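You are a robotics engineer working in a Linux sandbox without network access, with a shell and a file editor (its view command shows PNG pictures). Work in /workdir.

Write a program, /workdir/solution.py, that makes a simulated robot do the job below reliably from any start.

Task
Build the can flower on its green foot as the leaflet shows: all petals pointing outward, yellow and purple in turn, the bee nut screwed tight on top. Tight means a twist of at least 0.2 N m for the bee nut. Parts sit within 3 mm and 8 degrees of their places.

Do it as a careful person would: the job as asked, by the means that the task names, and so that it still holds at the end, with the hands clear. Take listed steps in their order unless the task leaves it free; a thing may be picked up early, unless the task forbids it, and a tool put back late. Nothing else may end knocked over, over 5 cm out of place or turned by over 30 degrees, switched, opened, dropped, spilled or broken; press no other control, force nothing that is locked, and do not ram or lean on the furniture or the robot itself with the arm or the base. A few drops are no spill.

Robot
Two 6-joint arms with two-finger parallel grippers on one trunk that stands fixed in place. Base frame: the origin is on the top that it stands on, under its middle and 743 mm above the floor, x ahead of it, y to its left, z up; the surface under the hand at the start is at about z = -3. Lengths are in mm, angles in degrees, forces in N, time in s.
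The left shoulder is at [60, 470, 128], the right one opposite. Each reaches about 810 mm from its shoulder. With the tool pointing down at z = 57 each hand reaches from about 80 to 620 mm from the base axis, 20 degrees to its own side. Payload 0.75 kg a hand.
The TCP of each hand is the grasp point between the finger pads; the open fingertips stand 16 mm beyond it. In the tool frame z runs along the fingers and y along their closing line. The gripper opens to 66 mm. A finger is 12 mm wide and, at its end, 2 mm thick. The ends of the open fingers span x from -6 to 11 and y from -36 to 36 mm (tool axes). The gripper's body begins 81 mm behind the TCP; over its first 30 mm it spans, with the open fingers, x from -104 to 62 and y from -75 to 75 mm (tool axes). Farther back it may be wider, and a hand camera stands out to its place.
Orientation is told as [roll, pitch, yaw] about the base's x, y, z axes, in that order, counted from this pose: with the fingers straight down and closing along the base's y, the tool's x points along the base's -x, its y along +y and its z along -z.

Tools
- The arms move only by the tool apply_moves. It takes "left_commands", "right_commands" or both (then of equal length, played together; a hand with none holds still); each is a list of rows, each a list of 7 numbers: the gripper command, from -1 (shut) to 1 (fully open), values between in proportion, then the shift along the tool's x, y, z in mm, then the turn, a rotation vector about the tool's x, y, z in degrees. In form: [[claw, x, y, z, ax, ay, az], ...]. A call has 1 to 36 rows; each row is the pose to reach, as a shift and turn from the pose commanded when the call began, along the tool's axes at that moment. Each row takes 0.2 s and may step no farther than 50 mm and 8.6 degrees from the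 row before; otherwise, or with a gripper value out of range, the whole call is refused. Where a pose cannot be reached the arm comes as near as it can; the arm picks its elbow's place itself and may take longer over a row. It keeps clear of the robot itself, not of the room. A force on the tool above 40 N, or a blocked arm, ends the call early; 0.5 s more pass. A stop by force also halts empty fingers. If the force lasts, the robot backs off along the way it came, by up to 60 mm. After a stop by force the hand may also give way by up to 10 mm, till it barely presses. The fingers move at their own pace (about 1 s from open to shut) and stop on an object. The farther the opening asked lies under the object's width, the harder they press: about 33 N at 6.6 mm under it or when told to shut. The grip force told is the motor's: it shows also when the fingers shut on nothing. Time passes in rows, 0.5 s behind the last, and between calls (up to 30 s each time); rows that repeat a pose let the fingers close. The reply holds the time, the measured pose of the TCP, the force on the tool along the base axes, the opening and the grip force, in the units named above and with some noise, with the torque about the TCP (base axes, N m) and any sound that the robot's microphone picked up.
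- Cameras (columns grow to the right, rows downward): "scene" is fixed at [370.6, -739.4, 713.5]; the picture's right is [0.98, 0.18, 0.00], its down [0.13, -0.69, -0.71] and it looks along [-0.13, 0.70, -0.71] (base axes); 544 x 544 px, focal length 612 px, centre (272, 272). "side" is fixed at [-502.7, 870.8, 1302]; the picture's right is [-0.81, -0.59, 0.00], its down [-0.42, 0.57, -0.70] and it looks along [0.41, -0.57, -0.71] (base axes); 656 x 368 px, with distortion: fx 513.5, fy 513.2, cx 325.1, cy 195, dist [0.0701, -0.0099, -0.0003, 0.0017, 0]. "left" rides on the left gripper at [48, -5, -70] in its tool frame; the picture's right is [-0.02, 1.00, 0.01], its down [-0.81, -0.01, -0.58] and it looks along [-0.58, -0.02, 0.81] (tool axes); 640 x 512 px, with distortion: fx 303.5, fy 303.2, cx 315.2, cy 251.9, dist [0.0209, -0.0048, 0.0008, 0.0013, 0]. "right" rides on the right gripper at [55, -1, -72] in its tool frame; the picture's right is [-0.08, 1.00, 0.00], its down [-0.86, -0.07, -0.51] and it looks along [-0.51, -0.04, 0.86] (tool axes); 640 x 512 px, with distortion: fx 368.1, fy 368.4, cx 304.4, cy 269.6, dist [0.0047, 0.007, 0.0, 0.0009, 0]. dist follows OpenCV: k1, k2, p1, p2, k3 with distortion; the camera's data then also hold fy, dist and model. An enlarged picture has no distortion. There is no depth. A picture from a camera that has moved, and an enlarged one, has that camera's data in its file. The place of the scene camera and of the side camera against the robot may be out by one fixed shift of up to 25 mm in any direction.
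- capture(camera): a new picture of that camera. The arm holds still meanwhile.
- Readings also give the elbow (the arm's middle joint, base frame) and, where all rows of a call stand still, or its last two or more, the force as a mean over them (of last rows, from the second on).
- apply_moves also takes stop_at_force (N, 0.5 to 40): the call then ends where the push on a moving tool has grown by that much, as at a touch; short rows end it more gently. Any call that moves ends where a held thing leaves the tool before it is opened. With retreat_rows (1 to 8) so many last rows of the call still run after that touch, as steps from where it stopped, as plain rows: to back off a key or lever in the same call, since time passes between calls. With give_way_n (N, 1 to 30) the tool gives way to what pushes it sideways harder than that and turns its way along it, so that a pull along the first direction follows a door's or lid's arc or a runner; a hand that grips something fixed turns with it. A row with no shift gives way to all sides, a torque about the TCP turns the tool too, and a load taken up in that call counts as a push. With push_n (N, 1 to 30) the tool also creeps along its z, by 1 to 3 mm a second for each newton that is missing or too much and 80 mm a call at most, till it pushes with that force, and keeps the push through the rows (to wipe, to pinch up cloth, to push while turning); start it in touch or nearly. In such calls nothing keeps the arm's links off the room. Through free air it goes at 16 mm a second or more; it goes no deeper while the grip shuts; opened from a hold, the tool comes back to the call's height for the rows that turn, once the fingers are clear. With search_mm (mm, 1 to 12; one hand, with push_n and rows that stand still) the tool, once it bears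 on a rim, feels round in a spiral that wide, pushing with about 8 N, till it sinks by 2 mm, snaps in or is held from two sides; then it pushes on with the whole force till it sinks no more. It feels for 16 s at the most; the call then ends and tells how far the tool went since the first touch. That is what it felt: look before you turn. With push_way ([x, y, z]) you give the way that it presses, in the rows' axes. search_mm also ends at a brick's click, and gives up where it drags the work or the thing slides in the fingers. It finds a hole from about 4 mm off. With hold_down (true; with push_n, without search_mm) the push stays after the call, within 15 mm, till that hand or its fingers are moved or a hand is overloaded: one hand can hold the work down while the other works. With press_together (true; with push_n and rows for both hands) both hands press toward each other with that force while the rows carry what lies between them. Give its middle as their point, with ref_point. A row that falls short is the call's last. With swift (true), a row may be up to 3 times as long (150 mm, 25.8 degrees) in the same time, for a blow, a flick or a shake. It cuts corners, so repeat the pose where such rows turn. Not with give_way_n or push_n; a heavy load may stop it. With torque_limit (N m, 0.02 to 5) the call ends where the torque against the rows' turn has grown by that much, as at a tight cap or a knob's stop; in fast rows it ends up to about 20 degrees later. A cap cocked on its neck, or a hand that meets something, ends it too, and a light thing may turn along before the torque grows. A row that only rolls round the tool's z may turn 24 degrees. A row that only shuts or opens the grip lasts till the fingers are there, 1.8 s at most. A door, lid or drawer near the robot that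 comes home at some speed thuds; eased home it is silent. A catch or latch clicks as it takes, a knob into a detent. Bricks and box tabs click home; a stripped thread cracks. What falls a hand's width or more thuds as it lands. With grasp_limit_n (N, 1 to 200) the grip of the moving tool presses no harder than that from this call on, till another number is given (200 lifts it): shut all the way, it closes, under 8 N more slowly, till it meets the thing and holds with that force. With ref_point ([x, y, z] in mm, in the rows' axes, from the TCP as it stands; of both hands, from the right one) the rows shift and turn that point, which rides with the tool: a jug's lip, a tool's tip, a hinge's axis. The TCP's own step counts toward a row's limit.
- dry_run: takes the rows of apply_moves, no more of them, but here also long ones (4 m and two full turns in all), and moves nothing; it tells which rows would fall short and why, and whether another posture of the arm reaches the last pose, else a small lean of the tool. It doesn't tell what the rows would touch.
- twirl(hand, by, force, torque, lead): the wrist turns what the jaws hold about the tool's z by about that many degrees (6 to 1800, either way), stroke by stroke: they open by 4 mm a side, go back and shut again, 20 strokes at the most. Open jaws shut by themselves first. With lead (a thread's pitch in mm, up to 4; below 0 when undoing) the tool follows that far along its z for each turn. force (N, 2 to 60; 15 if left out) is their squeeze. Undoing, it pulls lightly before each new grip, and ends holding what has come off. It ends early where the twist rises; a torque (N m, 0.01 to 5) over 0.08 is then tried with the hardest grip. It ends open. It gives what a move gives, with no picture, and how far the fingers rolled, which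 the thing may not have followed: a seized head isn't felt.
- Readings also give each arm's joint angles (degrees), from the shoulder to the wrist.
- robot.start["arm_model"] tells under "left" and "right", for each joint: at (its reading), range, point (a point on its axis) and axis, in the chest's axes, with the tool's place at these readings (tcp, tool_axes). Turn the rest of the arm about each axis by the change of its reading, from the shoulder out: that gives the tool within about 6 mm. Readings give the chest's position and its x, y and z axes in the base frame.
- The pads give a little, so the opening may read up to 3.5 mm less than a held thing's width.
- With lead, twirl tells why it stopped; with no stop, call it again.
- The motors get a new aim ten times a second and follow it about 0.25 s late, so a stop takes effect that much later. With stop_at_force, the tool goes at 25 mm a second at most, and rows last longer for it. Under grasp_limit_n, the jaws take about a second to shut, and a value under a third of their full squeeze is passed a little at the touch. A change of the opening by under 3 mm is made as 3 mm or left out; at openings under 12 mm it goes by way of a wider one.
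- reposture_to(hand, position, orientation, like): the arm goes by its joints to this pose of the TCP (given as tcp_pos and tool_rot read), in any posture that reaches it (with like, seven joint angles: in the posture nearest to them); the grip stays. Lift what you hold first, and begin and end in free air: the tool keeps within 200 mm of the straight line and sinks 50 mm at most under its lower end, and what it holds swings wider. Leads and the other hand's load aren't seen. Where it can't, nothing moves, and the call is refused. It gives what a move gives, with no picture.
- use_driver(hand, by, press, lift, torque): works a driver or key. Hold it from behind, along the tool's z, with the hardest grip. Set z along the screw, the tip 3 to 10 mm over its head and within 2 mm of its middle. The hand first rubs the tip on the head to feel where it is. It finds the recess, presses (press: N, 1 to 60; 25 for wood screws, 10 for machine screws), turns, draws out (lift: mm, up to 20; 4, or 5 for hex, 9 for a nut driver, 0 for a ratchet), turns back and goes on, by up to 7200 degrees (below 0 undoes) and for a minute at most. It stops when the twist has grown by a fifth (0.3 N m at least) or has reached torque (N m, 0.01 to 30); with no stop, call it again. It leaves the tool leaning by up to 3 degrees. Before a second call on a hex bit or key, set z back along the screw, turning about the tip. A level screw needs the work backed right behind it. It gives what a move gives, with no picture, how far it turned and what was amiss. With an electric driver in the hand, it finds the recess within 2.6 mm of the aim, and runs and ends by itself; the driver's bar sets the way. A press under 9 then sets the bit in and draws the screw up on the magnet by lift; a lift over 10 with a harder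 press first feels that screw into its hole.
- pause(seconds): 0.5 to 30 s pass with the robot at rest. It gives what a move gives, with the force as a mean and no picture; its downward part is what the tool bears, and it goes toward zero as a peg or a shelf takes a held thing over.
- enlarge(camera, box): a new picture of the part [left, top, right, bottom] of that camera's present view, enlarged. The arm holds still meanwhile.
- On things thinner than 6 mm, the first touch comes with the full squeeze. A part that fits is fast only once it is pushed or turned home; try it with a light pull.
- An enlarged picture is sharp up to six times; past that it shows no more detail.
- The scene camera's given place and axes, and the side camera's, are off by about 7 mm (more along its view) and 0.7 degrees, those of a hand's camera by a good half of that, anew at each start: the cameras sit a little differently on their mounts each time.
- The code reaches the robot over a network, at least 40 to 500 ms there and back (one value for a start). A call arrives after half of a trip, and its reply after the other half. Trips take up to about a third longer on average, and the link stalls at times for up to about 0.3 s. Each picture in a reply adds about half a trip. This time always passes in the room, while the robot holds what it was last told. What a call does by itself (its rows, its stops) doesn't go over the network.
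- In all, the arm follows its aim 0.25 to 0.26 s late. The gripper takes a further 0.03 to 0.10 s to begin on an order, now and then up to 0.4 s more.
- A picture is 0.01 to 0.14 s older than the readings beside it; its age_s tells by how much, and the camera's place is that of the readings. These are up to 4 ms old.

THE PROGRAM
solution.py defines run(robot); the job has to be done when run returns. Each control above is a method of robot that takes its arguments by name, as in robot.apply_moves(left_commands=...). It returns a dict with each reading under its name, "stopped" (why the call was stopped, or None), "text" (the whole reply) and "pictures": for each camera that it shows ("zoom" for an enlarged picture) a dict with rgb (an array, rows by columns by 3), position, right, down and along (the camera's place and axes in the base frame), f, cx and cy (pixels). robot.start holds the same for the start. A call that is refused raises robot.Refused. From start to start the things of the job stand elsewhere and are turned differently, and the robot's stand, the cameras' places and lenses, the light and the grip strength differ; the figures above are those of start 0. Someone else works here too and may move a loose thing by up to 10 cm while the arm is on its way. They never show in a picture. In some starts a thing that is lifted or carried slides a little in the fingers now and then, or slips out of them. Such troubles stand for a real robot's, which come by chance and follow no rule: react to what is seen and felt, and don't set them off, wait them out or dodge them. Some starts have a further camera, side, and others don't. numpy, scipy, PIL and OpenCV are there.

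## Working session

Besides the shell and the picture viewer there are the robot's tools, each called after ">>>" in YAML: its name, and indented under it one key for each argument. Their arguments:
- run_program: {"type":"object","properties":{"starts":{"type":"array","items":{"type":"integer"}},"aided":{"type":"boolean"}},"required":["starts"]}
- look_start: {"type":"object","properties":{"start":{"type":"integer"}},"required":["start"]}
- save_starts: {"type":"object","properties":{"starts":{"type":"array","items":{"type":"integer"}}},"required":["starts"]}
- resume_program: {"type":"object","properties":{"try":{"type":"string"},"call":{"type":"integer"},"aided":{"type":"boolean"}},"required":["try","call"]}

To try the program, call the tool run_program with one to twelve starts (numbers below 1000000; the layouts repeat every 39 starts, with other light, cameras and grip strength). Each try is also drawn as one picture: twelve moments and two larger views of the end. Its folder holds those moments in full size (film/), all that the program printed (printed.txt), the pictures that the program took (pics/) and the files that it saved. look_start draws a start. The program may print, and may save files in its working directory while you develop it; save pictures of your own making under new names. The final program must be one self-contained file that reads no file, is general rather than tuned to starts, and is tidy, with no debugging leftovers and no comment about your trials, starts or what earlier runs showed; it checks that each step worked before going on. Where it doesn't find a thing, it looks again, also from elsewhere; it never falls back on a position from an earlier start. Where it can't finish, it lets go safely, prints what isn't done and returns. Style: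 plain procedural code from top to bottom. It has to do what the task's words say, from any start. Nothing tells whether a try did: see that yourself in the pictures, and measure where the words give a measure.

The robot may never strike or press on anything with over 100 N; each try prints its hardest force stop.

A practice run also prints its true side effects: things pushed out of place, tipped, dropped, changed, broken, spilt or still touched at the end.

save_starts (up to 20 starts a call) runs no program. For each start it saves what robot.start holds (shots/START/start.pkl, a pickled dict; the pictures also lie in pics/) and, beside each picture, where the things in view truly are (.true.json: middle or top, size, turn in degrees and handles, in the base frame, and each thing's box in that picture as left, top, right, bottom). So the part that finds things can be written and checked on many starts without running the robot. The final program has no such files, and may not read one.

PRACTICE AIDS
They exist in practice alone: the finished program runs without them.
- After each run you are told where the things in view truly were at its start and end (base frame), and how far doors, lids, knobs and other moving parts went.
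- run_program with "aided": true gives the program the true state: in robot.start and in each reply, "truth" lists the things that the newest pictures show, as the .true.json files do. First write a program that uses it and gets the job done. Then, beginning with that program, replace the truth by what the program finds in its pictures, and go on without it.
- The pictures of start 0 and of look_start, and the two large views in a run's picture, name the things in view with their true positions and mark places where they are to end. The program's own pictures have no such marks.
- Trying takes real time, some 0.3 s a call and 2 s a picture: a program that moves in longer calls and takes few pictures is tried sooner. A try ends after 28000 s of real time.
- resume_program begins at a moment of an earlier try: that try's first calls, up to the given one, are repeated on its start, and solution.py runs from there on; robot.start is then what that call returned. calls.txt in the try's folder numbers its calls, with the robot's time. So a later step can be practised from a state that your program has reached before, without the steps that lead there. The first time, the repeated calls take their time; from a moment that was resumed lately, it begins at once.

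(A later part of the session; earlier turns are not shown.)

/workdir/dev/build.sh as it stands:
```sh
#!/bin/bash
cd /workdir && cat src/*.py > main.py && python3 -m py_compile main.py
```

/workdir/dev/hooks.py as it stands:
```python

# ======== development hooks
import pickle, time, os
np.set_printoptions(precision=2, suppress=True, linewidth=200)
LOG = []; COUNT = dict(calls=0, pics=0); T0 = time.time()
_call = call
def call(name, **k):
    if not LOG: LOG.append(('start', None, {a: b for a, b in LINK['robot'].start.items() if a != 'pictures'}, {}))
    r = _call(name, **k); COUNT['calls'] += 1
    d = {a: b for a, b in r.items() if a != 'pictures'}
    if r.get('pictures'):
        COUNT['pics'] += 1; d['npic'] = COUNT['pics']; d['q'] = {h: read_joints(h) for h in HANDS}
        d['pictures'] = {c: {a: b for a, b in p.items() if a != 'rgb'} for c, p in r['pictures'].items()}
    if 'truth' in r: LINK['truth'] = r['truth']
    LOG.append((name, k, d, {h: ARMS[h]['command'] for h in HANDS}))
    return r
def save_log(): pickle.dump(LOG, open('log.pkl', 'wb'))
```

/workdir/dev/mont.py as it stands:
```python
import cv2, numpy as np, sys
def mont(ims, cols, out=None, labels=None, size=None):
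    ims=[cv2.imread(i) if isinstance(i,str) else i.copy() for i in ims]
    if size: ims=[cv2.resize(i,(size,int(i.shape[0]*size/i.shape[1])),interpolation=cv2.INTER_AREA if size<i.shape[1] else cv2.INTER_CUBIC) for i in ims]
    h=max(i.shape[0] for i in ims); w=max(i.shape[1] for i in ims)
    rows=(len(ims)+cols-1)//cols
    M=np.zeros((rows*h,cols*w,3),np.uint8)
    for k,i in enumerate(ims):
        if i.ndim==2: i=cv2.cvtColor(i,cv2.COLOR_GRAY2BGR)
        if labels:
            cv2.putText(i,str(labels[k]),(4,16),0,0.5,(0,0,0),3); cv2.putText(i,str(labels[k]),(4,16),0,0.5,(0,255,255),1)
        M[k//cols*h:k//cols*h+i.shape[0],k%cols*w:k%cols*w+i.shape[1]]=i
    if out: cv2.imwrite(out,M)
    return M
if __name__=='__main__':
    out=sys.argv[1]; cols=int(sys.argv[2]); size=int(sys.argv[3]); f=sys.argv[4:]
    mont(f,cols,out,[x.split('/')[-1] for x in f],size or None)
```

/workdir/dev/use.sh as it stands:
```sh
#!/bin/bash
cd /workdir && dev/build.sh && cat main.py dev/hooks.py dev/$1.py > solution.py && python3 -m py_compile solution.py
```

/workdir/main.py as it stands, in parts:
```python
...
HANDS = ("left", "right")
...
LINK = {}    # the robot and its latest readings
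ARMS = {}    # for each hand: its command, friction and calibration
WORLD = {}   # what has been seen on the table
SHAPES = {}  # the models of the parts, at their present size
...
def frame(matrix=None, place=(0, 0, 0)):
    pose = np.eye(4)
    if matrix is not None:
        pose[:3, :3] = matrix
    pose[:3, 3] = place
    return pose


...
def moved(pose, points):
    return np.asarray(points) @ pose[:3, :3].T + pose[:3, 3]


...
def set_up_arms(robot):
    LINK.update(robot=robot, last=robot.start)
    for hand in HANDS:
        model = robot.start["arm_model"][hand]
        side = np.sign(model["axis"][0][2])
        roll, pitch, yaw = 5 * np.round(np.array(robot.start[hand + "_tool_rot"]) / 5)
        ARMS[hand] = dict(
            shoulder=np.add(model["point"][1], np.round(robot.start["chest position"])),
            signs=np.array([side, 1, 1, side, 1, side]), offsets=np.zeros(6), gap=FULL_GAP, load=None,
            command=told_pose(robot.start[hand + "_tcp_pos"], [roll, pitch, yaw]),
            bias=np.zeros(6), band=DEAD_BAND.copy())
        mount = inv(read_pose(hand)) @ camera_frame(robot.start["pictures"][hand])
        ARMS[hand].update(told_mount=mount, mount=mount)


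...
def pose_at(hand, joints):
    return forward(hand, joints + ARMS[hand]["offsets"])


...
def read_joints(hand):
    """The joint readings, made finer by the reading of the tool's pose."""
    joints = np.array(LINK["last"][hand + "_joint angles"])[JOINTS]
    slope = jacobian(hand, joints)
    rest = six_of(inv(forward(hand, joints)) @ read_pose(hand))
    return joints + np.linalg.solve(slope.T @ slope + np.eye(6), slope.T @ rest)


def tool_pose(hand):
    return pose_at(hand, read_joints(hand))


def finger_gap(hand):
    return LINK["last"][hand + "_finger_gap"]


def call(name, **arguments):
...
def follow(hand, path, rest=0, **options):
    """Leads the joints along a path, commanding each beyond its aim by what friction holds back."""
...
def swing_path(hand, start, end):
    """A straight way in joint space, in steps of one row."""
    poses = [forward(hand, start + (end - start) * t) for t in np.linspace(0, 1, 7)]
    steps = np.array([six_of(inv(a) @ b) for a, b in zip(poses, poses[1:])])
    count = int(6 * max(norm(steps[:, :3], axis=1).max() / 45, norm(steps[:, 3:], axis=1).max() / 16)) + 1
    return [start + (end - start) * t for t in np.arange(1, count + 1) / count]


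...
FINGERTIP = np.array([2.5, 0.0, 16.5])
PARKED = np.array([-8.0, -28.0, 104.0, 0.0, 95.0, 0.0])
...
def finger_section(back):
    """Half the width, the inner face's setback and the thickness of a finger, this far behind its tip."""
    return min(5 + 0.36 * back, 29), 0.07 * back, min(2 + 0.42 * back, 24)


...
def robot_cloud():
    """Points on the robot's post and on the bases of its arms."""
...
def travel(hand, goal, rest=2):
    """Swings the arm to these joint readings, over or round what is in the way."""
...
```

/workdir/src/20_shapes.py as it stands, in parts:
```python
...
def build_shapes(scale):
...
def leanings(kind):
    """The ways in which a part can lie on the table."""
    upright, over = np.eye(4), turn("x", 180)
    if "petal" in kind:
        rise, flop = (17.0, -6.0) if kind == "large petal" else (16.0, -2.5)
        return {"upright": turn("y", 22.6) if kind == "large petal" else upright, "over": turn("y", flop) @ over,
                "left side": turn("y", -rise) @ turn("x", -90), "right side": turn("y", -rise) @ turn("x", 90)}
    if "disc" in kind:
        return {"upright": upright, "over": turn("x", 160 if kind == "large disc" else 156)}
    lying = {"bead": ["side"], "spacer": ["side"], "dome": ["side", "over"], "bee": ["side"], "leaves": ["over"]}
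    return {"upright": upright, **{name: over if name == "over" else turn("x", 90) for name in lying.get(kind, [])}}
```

```bash
cd /workdir && sed -i 's/(17.0, -6.0) if kind == "large petal" else (16.0, -2.5)/(17.8, 5.1) if kind == "large petal" else (16.7, 1.9)/; s/"over": turn("y", flop) @ over/"over": turn("y", -flop) @ over/' src/20_shapes.py && cat > dev/e4.py <<'EOF'
SURVEY = np.array([[-25, -40, 120, 35, 115, 45], [15, -40, 120, -30, 65, -155], [75, -40, 130, -5, 35, -160],
                   [60, -15, 95, -25, 110, -85], [65, 10, 65, -30, 80, -150], [20, -5, 90, -40, 95, -65],
                   [45, 30, 35, 25, 105, 130], [30, -10, 105, 10, 40, 120]], float)
def run(robot):
    set_up_arms(robot); build_shapes(.965); WORLD.update(table=-4,parts=[],fixed=robot_cloud())
    try:
        for h in HANDS:
            q=read_joints(h); follow(h,swing_path(h,q,np.r_[q[0],PARKED[1:]])+swing_path(h,np.r_[q[0],PARKED[1:]],PARKED),swift=True)
        for h in HANDS:
            for q in SURVEY:
                travel(h,q); a=read_joints(h); call('enlarge',camera=h,box=[0,0,640,512]); b=read_joints(h); call('pause',seconds=.5)
                if h=='right' and q[0]>50: print(b-a,read_joints(h)-b,LINK['last']['t'],round(time.time()-T0))
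    finally: save_log()
EOF
dev/use.sh e4
```

```text
(no output)
```

>>> run_program:
  starts: [15,22,38,9,0,29]
  aided: true

```text
start 15: the program ran to its end; ended at 80 s after 51 calls; force stops 0; side effects: none; picture: runs/014_start15/film.png
truly, at the start (base frame, mm): flower foot middle [363.0, -35.0, 69.0], turned 144.0 degrees; long stem bead middle [97.0, 280.0, 7.0], turned -124.0 degrees; pair of leaves middle [470.0, -29.0, 2.0], turned -79.0 degrees; long stem bead middle [403.0, -149.0, 7.0], turned 167.0 degrees; large slotted disc middle [314.0, -163.0, 7.0], turned -74.0 degrees; spacer bead middle [159.0, 213.0, 3.0], turned 158.0 degrees; small slotted disc middle [204.0, 131.0, 7.0], turned -103.0 degrees; domed bead middle [266.0, -62.0, 2.0], turned -28.0 degrees; large petal middle [213.0, -234.0, -1.0], turned -100.0 degrees; large petal middle [415.0, -287.0, 10.0], turned -37.0 degrees; large petal middle [198.0, -84.0, -1.0], turned 88.0 degrees; large petal middle [28.0, -166.0, -1.0], turned -132.0 degrees; large petal middle [239.0, -322.0, -1.0], turned 21.0 degrees; large petal middle [370.0, -295.0, 6.0], turned -10.0 degrees; small petal middle [443.0, 350.0, 7.0], turned -6.0 degrees; small petal middle [297.0, 134.0, 7.0], turned 135.0 degrees
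truly, at the end (base frame, mm): flower foot middle [363.0, -35.0, 69.0], turned 144.0 degrees; long stem bead middle [97.0, 280.0, 7.0], turned -124.0 degrees; pair of leaves middle [470.0, -29.0, 2.0], turned -79.0 degrees; long stem bead middle [403.0, -149.0, 7.0], turned 167.0 degrees; large slotted disc middle [314.0, -163.0, 7.0], turned -74.0 degrees; spacer bead middle [159.0, 213.0, 3.0], turned 158.0 degrees; small slotted disc middle [204.0, 131.0, 7.0], turned -103.0 degrees; domed bead middle [266.0, -62.0, 2.0], turned -28.0 degrees; large petal middle [213.0, -234.0, -1.0], turned -100.0 degrees; large petal middle [415.0, -287.0, 10.0], turned -37.0 degrees; large petal middle [198.0, -84.0, -1.0], turned 88.0 degrees; large petal middle [28.0, -166.0, -1.0], turned -132.0 degrees; large petal middle [239.0, -322.0, -1.0], turned 21.0 degrees; large petal middle [370.0, -295.0, 6.0], turned -10.0 degrees; small petal middle [443.0, 350.0, 7.0], turned -6.0 degrees; small petal middle [297.0, 134.0, 7.0], turned 135.0 degrees
[0. 0. 0. 0. 0. 0.] [0. 0. 0. 0. 0. 0.] 58.0 55
[0. 0. 0. 0. 0. 0.] [0. 0. 0. 0. 0. 0.] 62.2 59
[0. 0. 0. 0. 0. 0.] [0. 0. 0. 0. 0. 0.] 66.0 63

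start 22: the program ran to its end; ended at 79 s after 51 calls; force stops 0; side effects: none; picture: runs/014_start22/film.png
truly, at the start (base frame, mm): flower foot middle [348.0, 81.0, 72.0], turned 180.0 degrees; long stem bead middle [177.0, 193.0, 9.0], turned 70.0 degrees; pair of leaves middle [431.0, 27.0, 4.0], turned -102.0 degrees; long stem bead middle [222.0, 236.0, 9.0], turned -11.0 degrees; large slotted disc middle [403.0, 206.0, 9.0], turned -129.0 degrees; spacer bead middle [320.0, 349.0, 5.0], turned -154.0 degrees; small slotted disc middle [350.0, -85.0, 9.0], turned -140.0 degrees; domed bead middle [454.0, -87.0, 4.0], turned -46.0 degrees; large petal middle [249.0, 11.0, 0.0], turned 81.0 degrees; large petal middle [340.0, -288.0, 12.0], turned -52.0 degrees; large petal middle [141.0, 26.0, 0.0], turned 90.0 degrees; large petal middle [139.0, -241.0, 0.0], turned -149.0 degrees; large petal middle [228.0, -287.0, 8.0], turned -164.0 degrees; large petal middle [133.0, -118.0, 0.0], turned -153.0 degrees; small petal middle [80.0, 167.0, 9.0], turned -32.0 degrees; small petal middle [529.0, 355.0, 9.0], turned -8.0 degrees
truly, at the end (base frame, mm): flower foot middle [348.0, 81.0, 72.0], turned 180.0 degrees; long stem bead middle [177.0, 193.0, 9.0], turned 70.0 degrees; pair of leaves middle [431.0, 27.0, 4.0], turned -102.0 degrees; long stem bead middle [222.0, 236.0, 9.0], turned -11.0 degrees; large slotted disc middle [403.0, 206.0, 9.0], turned -129.0 degrees; spacer bead middle [320.0, 349.0, 5.0], turned -154.0 degrees; small slotted disc middle [350.0, -85.0, 9.0], turned -140.0 degrees; domed bead middle [454.0, -87.0, 4.0], turned -46.0 degrees; large petal middle [249.0, 11.0, 0.0], turned 81.0 degrees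; large petal middle [340.0, -288.0, 12.0], turned -52.0 degrees; large petal middle [141.0, 26.0, 0.0], turned 90.0 degrees; large petal middle [139.0, -241.0, 0.0], turned -149.0 degrees; large petal middle [228.0, -287.0, 8.0], turned -164.0 degrees; large petal middle [133.0, -118.0, 0.0], turned -153.0 degrees; small petal middle [80.0, 167.0, 9.0], turned -32.0 degrees; small petal middle [529.0, 355.0, 9.0], turned -8.0 degrees
[0. 0. 0. 0. 0. 0.] [0. 0. 0. 0. 0. 0.] 57.1 58
[0. 0. 0. 0. 0. 0.] [0. 0. 0. 0. 0. 0.] 61.2 62
[0. 0. 0. 0. 0. 0.] [0. 0. 0. 0. 0. 0.] 64.9 66

start 38: the program ran to its end; ended at 98 s after 51 calls; force stops 0; side effects: none; picture: runs/014_start38/film.png
truly, at the start (base frame, mm): flower foot middle [343.0, 281.0, 65.0], turned -94.0 degrees; long stem bead middle [130.0, 248.0, 4.0], turned -104.0 degrees; pair of leaves middle [224.0, 310.0, -1.0], turned -102.0 degrees; long stem bead middle [286.0, 438.0, 4.0], turned 155.0 degrees; large slotted disc middle [337.0, 157.0, 4.0], turned -100.0 degrees; spacer bead middle [423.0, 606.0, 0.0], turned 132.0 degrees; small slotted disc middle [435.0, 412.0, 4.0], turned -93.0 degrees; domed bead middle [440.0, 337.0, -1.0], turned 138.0 degrees; large petal middle [488.0, -110.0, -4.0], turned -85.0 degrees; large petal middle [295.0, -66.0, -4.0], turned -154.0 degrees; large petal middle [159.0, 52.0, -4.0], turned 152.0 degrees; large petal middle [444.0, 157.0, -4.0], turned -108.0 degrees; large petal middle [434.0, 35.0, -4.0], turned -140.0 degrees; large petal middle [570.0, -13.0, -4.0], turned -22.0 degrees; small petal middle [245.0, 478.0, 4.0], turned -96.0 degrees; small petal middle [481.0, 647.0, 4.0], turned 102.0 degrees
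truly, at the end (base frame, mm): flower foot middle [343.0, 281.0, 65.0], turned -94.0 degrees; long stem bead middle [130.0, 248.0, 4.0], turned -104.0 degrees; pair of leaves middle [224.0, 310.0, -1.0], turned -102.0 degrees; long stem bead middle [286.0, 438.0, 4.0], turned 155.0 degrees; large slotted disc middle [337.0, 157.0, 4.0], turned -100.0 degrees; spacer bead middle [423.0, 606.0, 0.0], turned 132.0 degrees; small slotted disc middle [435.0, 412.0, 4.0], turned -93.0 degrees; domed bead middle [440.0, 337.0, -1.0], turned 138.0 degrees; large petal middle [488.0, -110.0, -4.0], turned -85.0 degrees; large petal middle [295.0, -66.0, -4.0], turned -154.0 degrees; large petal middle [159.0, 52.0, -4.0], turned 152.0 degrees; large petal middle [444.0, 157.0, -4.0], turned -108.0 degrees; large petal middle [434.0, 35.0, -4.0], turned -140.0 degrees; large petal middle [570.0, -13.0, -4.0], turned -22.0 degrees; small petal middle [245.0, 478.0, 4.0], turned -96.0 degrees; small petal middle [481.0, 647.0, 4.0], turned 102.0 degrees
[0. 0. 0. 0. 0. 0.] [0. 0. 0. 0. 0. 0.] 70.7 66
[0. 0. 0. 0. 0. 0.] [-0.02 -0.    0.01 -0.01  0.04 -0.01] 75.8 71
[0. 0. 0. 0. 0. 0.] [0. 0. 0. 0. 0. 0.] 80.6 75

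start 9: the program ran to its end; ended at 73 s after 51 calls; force stops 0; side effects: none; picture: runs/014_start9/film.png
truly, at the start (base frame, mm): flower foot middle [349.0, -6.0, 70.0], turned -112.0 degrees; long stem bead middle [255.0, 209.0, 8.0], turned -163.0 degrees; pair of leaves middle [348.0, 204.0, 3.0], turned -11.0 degrees; long stem bead middle [173.0, 271.0, 8.0], turned 89.0 degrees; large slotted disc middle [371.0, -145.0, 8.0], turned -13.0 degrees; spacer bead middle [90.0, 15.0, 4.0], turned -43.0 degrees; small slotted disc middle [283.0, 116.0, 8.0], turned -176.0 degrees; domed bead middle [392.0, 113.0, 3.0], turned -60.0 degrees; large petal middle [168.0, -305.0, 0.0], turned 18.0 degrees; large petal middle [170.0, -158.0, 0.0], turned -33.0 degrees; large petal middle [267.0, -167.0, 0.0], turned 53.0 degrees; large petal middle [377.0, -329.0, 0.0], turned 158.0 degrees; large petal middle [155.0, -80.0, 0.0], turned -21.0 degrees; large petal middle [489.0, -273.0, 0.0], turned -17.0 degrees; small petal middle [380.0, 274.0, 9.0], turned -147.0 degrees; small petal middle [120.0, 210.0, 8.0], turned 149.0 degrees
truly, at the end (base frame, mm): flower foot middle [349.0, -6.0, 70.0], turned -112.0 degrees; long stem bead middle [255.0, 209.0, 8.0], turned -163.0 degrees; pair of leaves middle [348.0, 204.0, 3.0], turned -11.0 degrees; long stem bead middle [173.0, 271.0, 8.0], turned 89.0 degrees; large slotted disc middle [371.0, -145.0, 8.0], turned -13.0 degrees; spacer bead middle [90.0, 15.0, 4.0], turned -43.0 degrees; small slotted disc middle [283.0, 116.0, 8.0], turned -176.0 degrees; domed bead middle [392.0, 113.0, 3.0], turned -60.0 degrees; large petal middle [168.0, -305.0, 0.0], turned 18.0 degrees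; large petal middle [170.0, -158.0, 0.0], turned -33.0 degrees; large petal middle [267.0, -167.0, 0.0], turned 53.0 degrees; large petal middle [377.0, -329.0, 0.0], turned 158.0 degrees; large petal middle [155.0, -80.0, 0.0], turned -21.0 degrees; large petal middle [489.0, -273.0, 0.0], turned -17.0 degrees; small petal middle [380.0, 274.0, 9.0], turned -147.0 degrees; small petal middle [120.0, 210.0, 8.0], turned 149.0 degrees
[0. 0. 0. 0. 0. 0.] [0. 0. 0. 0. 0. 0.] 53.3 55
[0. 0. 0. 0. 0. 0.] [0. 0. 0. 0. 0. 0.] 57.1 59
[0. 0. 0. 0. 0. 0.] [-0.01 -0.    0.01  0.02 -0.11  0.01] 60.4 63

start 0: the program ran to its end; ended at 75 s after 51 calls; force stops 0; side effects: none; picture: runs/014_start0/film.png
truly, at the start (base frame, mm): flower foot middle [148.0, 49.0, 71.0], turned 98.0 degrees; long stem bead middle [232.0, 20.0, 8.0], turned -172.0 degrees; pair of leaves middle [407.0, -26.0, 3.0], turned 6.0 degrees; long stem bead middle [178.0, 148.0, 8.0], turned 109.0 degrees; large slotted disc middle [338.0, -226.0, 8.0], turned -75.0 degrees; spacer bead middle [240.0, -131.0, 4.0], turned -59.0 degrees; small slotted disc middle [414.0, 65.0, 8.0], turned -76.0 degrees; domed bead middle [465.0, -366.0, 3.0], turned 26.0 degrees; large petal middle [342.0, -102.0, -1.0], turned -27.0 degrees; large petal middle [289.0, -3.0, -1.0], turned -7.0 degrees; large petal middle [198.0, -361.0, 7.0], turned 141.0 degrees; large petal middle [138.0, -101.0, -1.0], turned 26.0 degrees; large petal middle [109.0, -231.0, -1.0], turned 157.0 degrees; large petal middle [422.0, -216.0, -1.0], turned -163.0 degrees; small petal middle [417.0, 208.0, 7.0], turned -133.0 degrees; small petal middle [417.0, -122.0, 7.0], turned -94.0 degrees
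truly, at the end (base frame, mm): flower foot middle [148.0, 49.0, 71.0], turned 98.0 degrees; long stem bead middle [232.0, 20.0, 8.0], turned -172.0 degrees; pair of leaves middle [407.0, -26.0, 3.0], turned 6.0 degrees; long stem bead middle [178.0, 148.0, 8.0], turned 109.0 degrees; large slotted disc middle [338.0, -226.0, 8.0], turned -75.0 degrees; spacer bead middle [240.0, -131.0, 4.0], turned -59.0 degrees; small slotted disc middle [414.0, 65.0, 8.0], turned -76.0 degrees; domed bead middle [465.0, -366.0, 3.0], turned 26.0 degrees; large petal middle [342.0, -102.0, -1.0], turned -27.0 degrees; large petal middle [289.0, -3.0, -1.0], turned -7.0 degrees; large petal middle [198.0, -361.0, 7.0], turned 141.0 degrees; large petal middle [138.0, -101.0, -1.0], turned 26.0 degrees; large petal middle [109.0, -231.0, -1.0], turned 157.0 degrees; large petal middle [422.0, -216.0, -1.0], turned -163.0 degrees; small petal middle [417.0, 208.0, 7.0], turned -133.0 degrees; small petal middle [417.0, -122.0, 7.0], turned -94.0 degrees
[0. 0. 0. 0. 0. 0.] [0. 0. 0. 0. 0. 0.] 54.5 54
[0. 0. 0. 0. 0. 0.] [0. 0. 0. 0. 0. 0.] 58.5 58
[0. 0. 0. 0. 0. 0.] [0. 0. 0. 0. 0. 0.] 62.0 62

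start 29: the program ran to its end; ended at 75 s after 51 calls; force stops 0; side effects: none; picture: runs/014_start29/film.png
truly, at the start (base frame, mm): flower foot middle [378.0, 0.0, 68.0], turned 170.0 degrees; long stem bead middle [422.0, 68.0, 7.0], turned 114.0 degrees; pair of leaves middle [477.0, -63.0, 2.0], turned -93.0 degrees; long stem bead middle [265.0, 21.0, 7.0], turned -67.0 degrees; large slotted disc middle [341.0, 101.0, 7.0], turned -3.0 degrees; spacer bead middle [246.0, -14.0, 3.0], turned 162.0 degrees; small slotted disc middle [277.0, -154.0, 7.0], turned -157.0 degrees; domed bead middle [519.0, -314.0, 2.0], turned 78.0 degrees; large petal middle [159.0, -139.0, -1.0], turned -92.0 degrees; large petal middle [377.0, -321.0, 15.0], turned -95.0 degrees; large petal middle [199.0, -398.0, -1.0], turned -121.0 degrees; large petal middle [109.0, -255.0, -1.0], turned 140.0 degrees; large petal middle [358.0, -123.0, -1.0], turned -161.0 degrees; large petal middle [451.0, -199.0, -1.0], turned 95.0 degrees; small petal middle [149.0, -36.0, 7.0], turned 64.0 degrees; small petal middle [188.0, 241.0, 7.0], turned -7.0 degrees
truly, at the end (base frame, mm): flower foot middle [378.0, 0.0, 68.0], turned 170.0 degrees; long stem bead middle [422.0, 68.0, 7.0], turned 114.0 degrees; pair of leaves middle [477.0, -63.0, 2.0], turned -93.0 degrees; long stem bead middle [265.0, 21.0, 7.0], turned -67.0 degrees; large slotted disc middle [341.0, 101.0, 7.0], turned -3.0 degrees; spacer bead middle [246.0, -14.0, 3.0], turned 162.0 degrees; small slotted disc middle [277.0, -154.0, 7.0], turned -157.0 degrees; domed bead middle [519.0, -314.0, 2.0], turned 78.0 degrees; large petal middle [159.0, -139.0, -1.0], turned -92.0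 degrees; large petal middle [377.0, -321.0, 15.0], turned -95.0 degrees; large petal middle [199.0, -398.0, -1.0], turned -121.0 degrees; large petal middle [109.0, -255.0, -1.0], turned 140.0 degrees; large petal middle [358.0, -123.0, -1.0], turned -161.0 degrees; large petal middle [451.0, -199.0, -1.0], turned 95.0 degrees; small petal middle [149.0, -36.0, 7.0], turned 64.0 degrees; small petal middle [188.0, 241.0, 7.0], turned -7.0 degrees
[0. 0. 0. 0. 0. 0.] [0. 0. 0. 0. 0. 0.] 54.4 52
[0. 0. 0. 0. 0. 0.] [0. 0. 0. 0. 0. 0.] 58.3 56
[0. 0. 0. 0. 0. 0.] [0. 0. 0. 0. 0. 0.] 61.8 59
```

```bash
cd /workdir; ls runs
```

```text
002_start1
005_start1
006_start1
007_start1
008_start1
008_start38
009_start1
010_start1
011_start1
012_start1
013_start1
014_start0
014_start15
014_start22
014_start29
014_start38
014_start9
```

```bash
cd /workdir && python3 dev/mont.py view/a.png 4 400 $(ls runs/014_start15/pics/*zoom.png)
```

```text
(no output)
```

View /workdir/view/a.png

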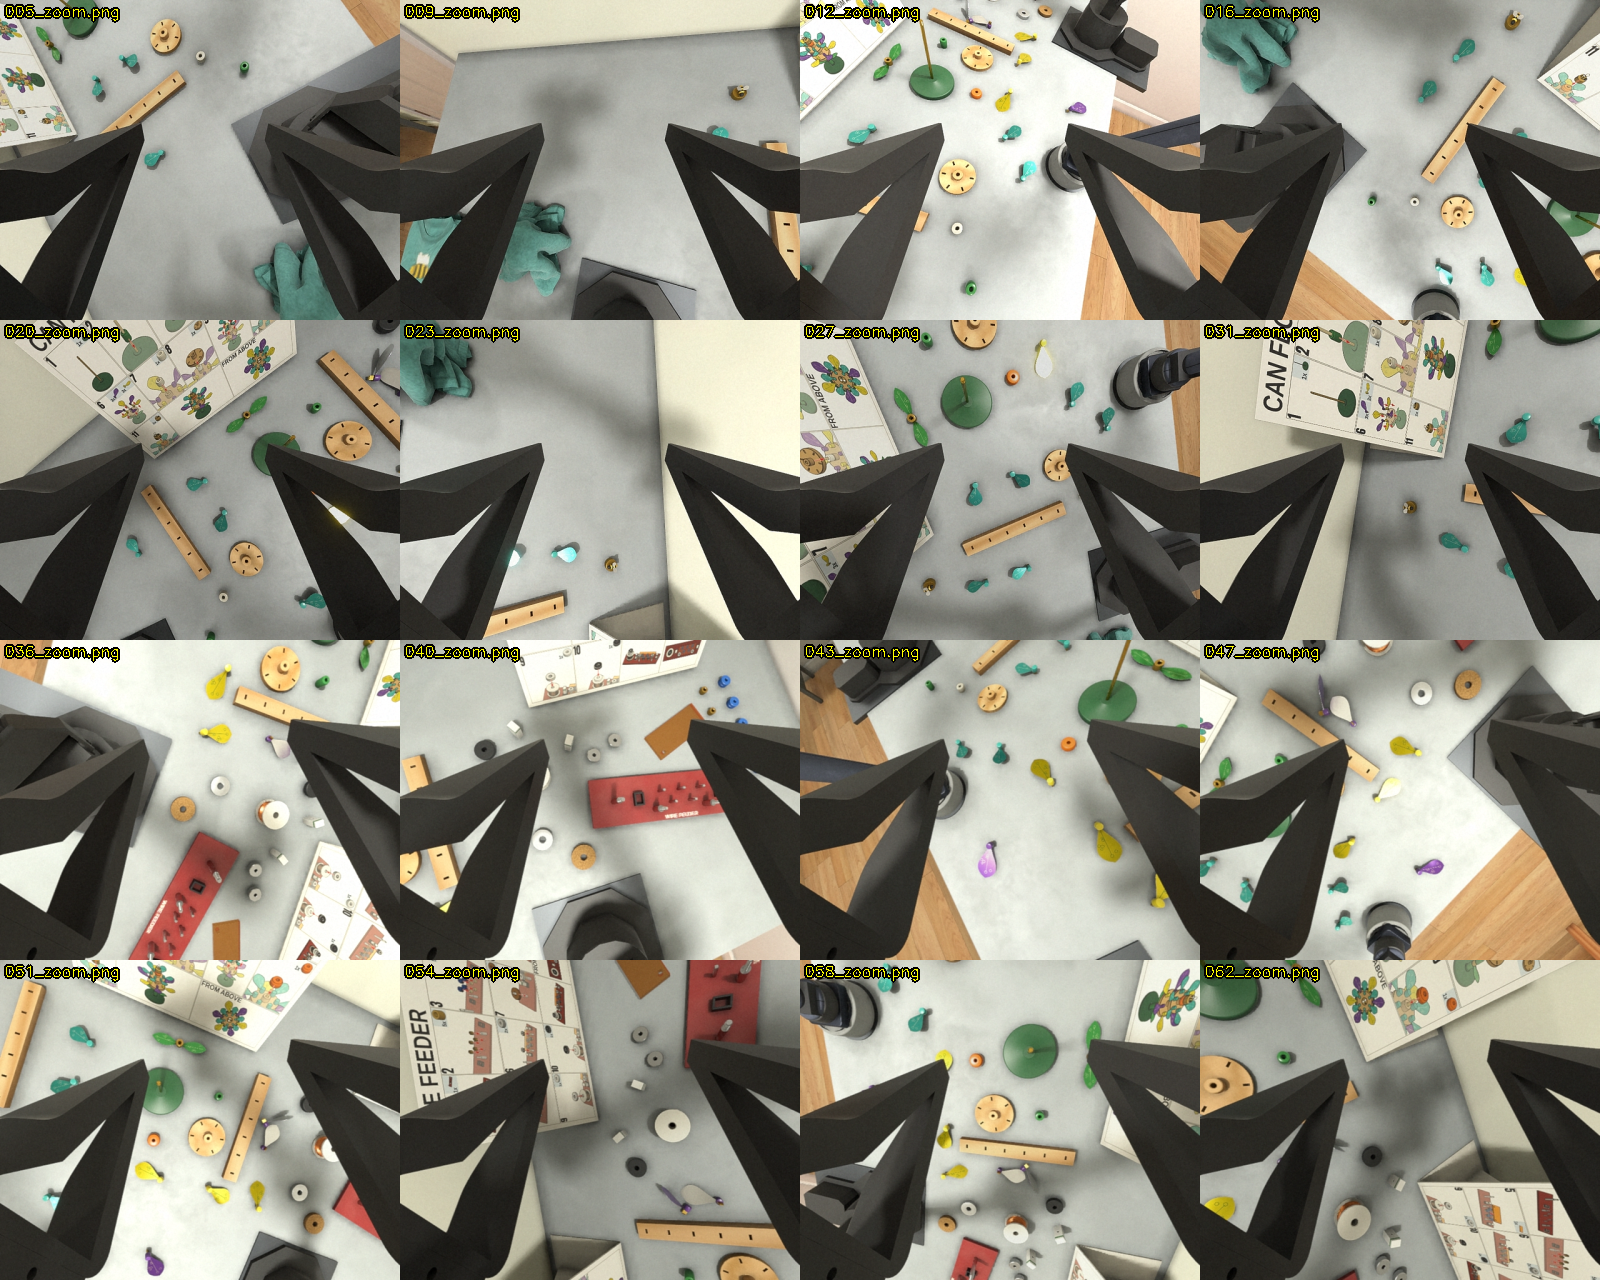

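```bash
cd /workdir
cat > src/40_pictures.py <<'EOF'
# ---------------------------------------------------------------- pictures

HUES = {"purple": (255, 315, 0.2), "teal": (148, 192, 0.25), "green": (85, 148, 0.25), "yellow": (46, 75, 0.3),
        "brass": (33, 52, 0.45), "wood": (26, 46, 0.25), "orange": (8, 31, 0.55)}


def take_picture(hand, box=None):
    height, width = LINK["robot"].start["pictures"][hand]["rgb"].shape[:2]
    taken = call("enlarge", camera=hand, box=box or [0, 0, width, height])["pictures"]["zoom"]
    return dict(hand=hand, joints=read_joints(hand), gap=finger_gap(hand), focal=taken["f"],
                centre=np.array([taken["cx"], taken["cy"]]) - 0.5,
                rgb=cv2.GaussianBlur(np.asarray(taken["rgb"], np.float32), (0, 0), 0.8))


def lens_of(hand):
    lens = LINK["robot"].start["pictures"][hand]
    return dict(focal=lens["f"], centre=np.array([lens["cx"], lens["cy"]]), rgb=lens["rgb"])


def zoom_on(hand, points, margin):
    """An enlarged picture that shows these points with a margin round them."""
    lens, local = lens_of(hand), moved(inv(tool_pose(hand) @ ARMS[hand]["mount"]), points)
    size, spots = np.array(lens["rgb"].shape[1::-1]), pixels(lens, local)
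    pad = margin * lens["focal"] / max(local[:, 2].mean(), 50)
    low, high = np.clip(spots.min(0) - pad, 0, size), np.clip(spots.max(0) + pad, 0, size)
    half = size / 2 * np.clip(((high - low) / size).max(), 1 / 6, 1)
    middle = np.clip((low + high) / 2, half, size - half)
    return take_picture(hand, np.round(np.r_[middle - half, middle + half]).astype(int).tolist())


def camera_of(picture):
    return pose_at(picture["hand"], picture["joints"]) @ ARMS[picture["hand"]]["mount"]


def pixels(picture, local):
    return local[..., :2] / np.maximum(local[..., 2:], 5.0) * picture["focal"] + picture["centre"]


def inside(picture, spots, border=3):
    return ((spots >= border) & (spots < np.array(picture["rgb"].shape[1::-1]) - 1 - border)).all(-1)


def on_level(picture, spots, height):
    """Where the rays of these pixels pass a height over the table."""
    camera = camera_of(picture)
    slopes = (np.atleast_2d(spots) - picture["centre"]) / picture["focal"]
    rays = np.c_[slopes, np.ones(len(slopes))] @ camera[:3, :3].T
    return camera[:3, 3] + rays * (WORLD["table"] + height - camera[2, 3]) / np.minimum(rays[:, 2:], -0.05)


def values_at(image, spots):
    columns, rows = np.clip(np.round(spots), 0, np.array(image.shape[1::-1]) - 1).astype(int).T
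    return image[rows, columns]


def grown(mask, reach):
    brush = cv2.getStructuringElement(cv2.MORPH_ELLIPSE, (2 * int(reach) + 1,) * 2)
    return cv2.dilate(mask.astype(np.uint8), brush) > 0


def patches(mask, least):
    """The connected patches of a mask that have at least so many pixels, the largest first."""
    _, labels, stats, _ = cv2.connectedComponentsWithStats(mask.astype(np.uint8), connectivity=4)
    return [labels == i for i in 1 + np.argsort(-stats[1:, 4]) if stats[i, 4] >= least]


def outline_of(mask):
    return cv2.convexHull(cv2.findNonZero(mask.astype(np.uint8)))[:, 0].astype(float)


def finger_solids(gap):
    """The corners of convex solids that cover the fingers, in the tool frame."""
    solids = []
    for side, backs in itertools.product((-1, 1), ((-0.4, 45), (45, 56, 68, 88))):
        corners = []
        for back in backs:
            half, setback, thickness = finger_section(back)
            half += 0.5 if back < 50 else 5
            corners += [[FINGERTIP[0] + x, side * (gap / 2 + setback + y), FINGERTIP[2] - back]
                        for x in (-half, half) for y in (-0.4, thickness + 0.5)]
        solids.append(np.array(corners))
    return solids


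def covered(picture, solids):
    """The pixels that these convex solids cover."""
    mask, back = np.zeros(picture["rgb"].shape[:2], np.uint8), inv(camera_of(picture))
    for corners in solids:
        cv2.fillConvexPoly(mask, cv2.convexHull(np.round(pixels(picture, moved(back, corners))).astype(np.int32)), 1)
    return mask > 0


def finger_mask(picture):
    tool = pose_at(picture["hand"], picture["joints"])
    return covered(picture, [moved(tool, corners) for corners in finger_solids(picture["gap"])])


def parts_mask(picture, parts):
    return covered(picture, [moved(part["pose"], corners) for part in parts for corners in SHAPES[part["kind"]]["corners"]])


def steepness(picture):
    """The change of colour from pixel to pixel, as a share of the brightness."""
    smooth = np.log(cv2.GaussianBlur(picture["rgb"], (0, 0), 0.8) + 25)
    return np.hypot(cv2.Sobel(smooth, -1, 1, 0), cv2.Sobel(smooth, -1, 0, 1)).max(2) / 8


def learn_cast(picture):
    """Takes a camera's colour cast from the grey table."""
    rgb = picture["rgb"]
    plain = rgb[(steepness(picture) < 0.015) & (rgb.min(2) > 70) & (rgb.max(2) < 245) & (rgb.min(2) > 0.65 * rgb.max(2))]
    if len(plain) > 1000:
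        ARMS[picture["hand"]]["casts"].append(np.median(plain / plain.mean(1, keepdims=True), axis=0))


def tones(picture):
    """Hue, saturation and brightness, with the colour cast taken out."""
    if "tones" not in picture:
        cast = np.median(ARMS[picture["hand"]]["casts"] or [np.ones(3)], axis=0)
        picture["tones"] = cv2.split(cv2.cvtColor(np.float32(picture["rgb"] / cast / 255), cv2.COLOR_RGB2HSV))
    return picture["tones"]


def colour_mask(picture, colour):
    hue, saturation, brightness = tones(picture)
    if colour == "white":
        return (saturation < 0.25) & (brightness > 0.25)
    low, high, least = HUES[colour]
    return (hue >= low) & (hue < high) & (saturation > least) & (saturation * brightness > 0.06)


def table_mask(picture):
    """The pixels of a wide picture that show bare table: large, smooth, grey patches."""
    _, saturation, brightness = tones(picture)
    plain = (saturation < 0.16) & (brightness > 0.17) & ~grown(steepness(picture) > 0.025, 1)
    plain &= ~grown(finger_mask(picture), 6)
    return np.any([np.zeros_like(plain)] + patches(plain, (0.27 * picture["focal"]) ** 2), axis=0)


def spots_in(picture):
    """The outlines, on the table, of what may be parts in a wide picture."""
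    table, fingers = table_mask(picture), grown(finger_mask(picture), 8)
    warm = colour_mask(picture, "wood") | colour_mask(picture, "orange") | colour_mask(picture, "brass")
    masks = [colour_mask(picture, colour) for colour in ("purple", "teal", "green", "yellow")]
    spots = []
    for mask in [~table] + [~grown(~grown(mask, 2), 2) for mask in masks + [warm]]:
        for patch in patches(mask, 25):
            around = grown(patch, 9) & ~grown(patch, 4)
            outline = outline_of(patch)
            if table[around].mean() > 0.3 and not fingers[patch].any() and inside(picture, outline).all():
                points = on_level(picture, outline, 8)
                if 7 < 2 * norm(points - points.mean(0), axis=1).max() < 160:
                    spots.append(points)
    return spots


EOF
sed -i 's/bias=np.zeros(6), band=DEAD_BAND.copy())/bias=np.zeros(6), band=DEAD_BAND.copy(), casts=[])/' src/10_arm.py
cat > dev/off.py <<'EOF'
import sys,pickle,glob,time; sys.path.insert(0,'/workdir')
import main as M
from main import *
from mont import mont
np.set_printoptions(precision=2,suppress=True,linewidth=200)
def load(run):
    L=pickle.load(open(f'/workdir/runs/{run}/log.pkl','rb')); k=run.split('start')[1]
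    class Rb: start=dict(L[0][2])
    import json
    Rb.start['pictures']={h:dict(json.load(open(f'/workdir/runs/{run}/pics/000_{h}.json')),rgb=np.zeros((512,640,3))) for h in HANDS} if 'pictures' not in L[0][2] else {h:dict(p,rgb=np.zeros((512,640,3))) for h,p in L[0][2]['pictures'].items()}
    set_up_arms(Rb); build_shapes(.965); WORLD.update(table=-4,parts=[],fixed=robot_cloud())
    fs=[f for f in sorted(glob.glob(f'/workdir/runs/{run}/pics/*.png'),key=lambda f:int(f.split('/')[-1].split('_')[0])) if '/000_' not in f]
    out=[]
    for n,k,d,c in L:
        if 'left_tcp_pos' in d: last=d
        if 'npic' in d and len(out)<len(fs):
            p=list(d['pictures'].values())[0]; h=k['camera']
            out.append(dict(file=fs[len(out)],hand=h,joints=d['q'].get(h),gap=last.get(h+'_finger_gap'),focal=p['f'],centre=np.array([p['cx'],p['cy']])-.5,truth=d.get('truth'),t=last['t'],tag=p.get('tag'),box=k.get('box')))
    return L,out
def pic(p): return dict(p,rgb=cv2.GaussianBlur(cv2.imread(p['file'])[:,:,::-1].astype(np.float32),(0,0),.8))
def bgr(p): return np.ascontiguousarray(p['rgb'][:,:,::-1].clip(0,255).astype(np.uint8))
EOF
cat > dev/c2.py <<'EOF'
from off import *
ims=[]
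for run in sys.argv[1:]:
    L,P=load('014_start'+run); P=[pic(p) for p in P]
    for p in P: learn_cast(p)
    print({h:(np.median(ARMS[h]['casts'],0),np.std(ARMS[h]['casts'],0)) for h in HANDS})
    for p in [P[i] for i in (2,4,6,7,11,12,13,15)]:
        t=time.time(); S=spots_in(p); print(len(S),round(time.time()-t,2),end='; '); im=bgr(p); m=table_mask(p); im[m]=im[m]*.6+[100,30,0]
        cv2.drawContours(im,cv2.findContours(finger_mask(p).astype(np.uint8),0,1)[0],-1,(0,255,255),1)
        for s in S: cv2.polylines(im,[pixels(p,moved(inv(camera_of(p)),s)).round().astype(np.int32)],True,(0,0,255),2)
        ims.append(im)
mont(ims,4,'../view/a.png',size=400)
EOF
dev/build.sh; cd dev; export OMP_NUM_THREADS=1; cat ../runs/014_start0/pics/000_left.json | tr -d ' \n' | cut -c1-400; python3 c2.py 15 22
```

```text
{"position":[296.2,70.0,280.7],"right":[0.0223,0.9997,0.0057],"down":[0.8198,-0.0215,0.5723],"along":[0.5723,-0.0081,-0.82],"f":303.5,"cx":315.2,"cy":251.9,"fy":303.2,"dist":[0.0209,-0.0048,0.0008,0.0013,0],"model":"radial","age_s":0.022}
{'left': (array([1.01, 1.02, 0.98], dtype=float32), array([0., 0., 0.], dtype=float32)), 'right': (array([1.01, 1.02, 0.97], dtype=float32), array([0.  , 0.  , 0.01], dtype=float32))}
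32 0.2; 14 0.2; 21 0.16; 5 0.14; 15 0.12; 23 0.17; 8 0.1; 8 0.14; {'left': (array([1., 1., 1.], dtype=float32), array([0., 0., 0.], dtype=float32)), 'right': (array([0.98, 1.01, 1.01], dtype=float32), array([0.01, 0.  , 0.01], dtype=float32))}
25 0.14; 17 0.21; 27 0.15; 8 0.15; 17 0.12; 19 0.18; 6 0.1; 4 0.1; 
```

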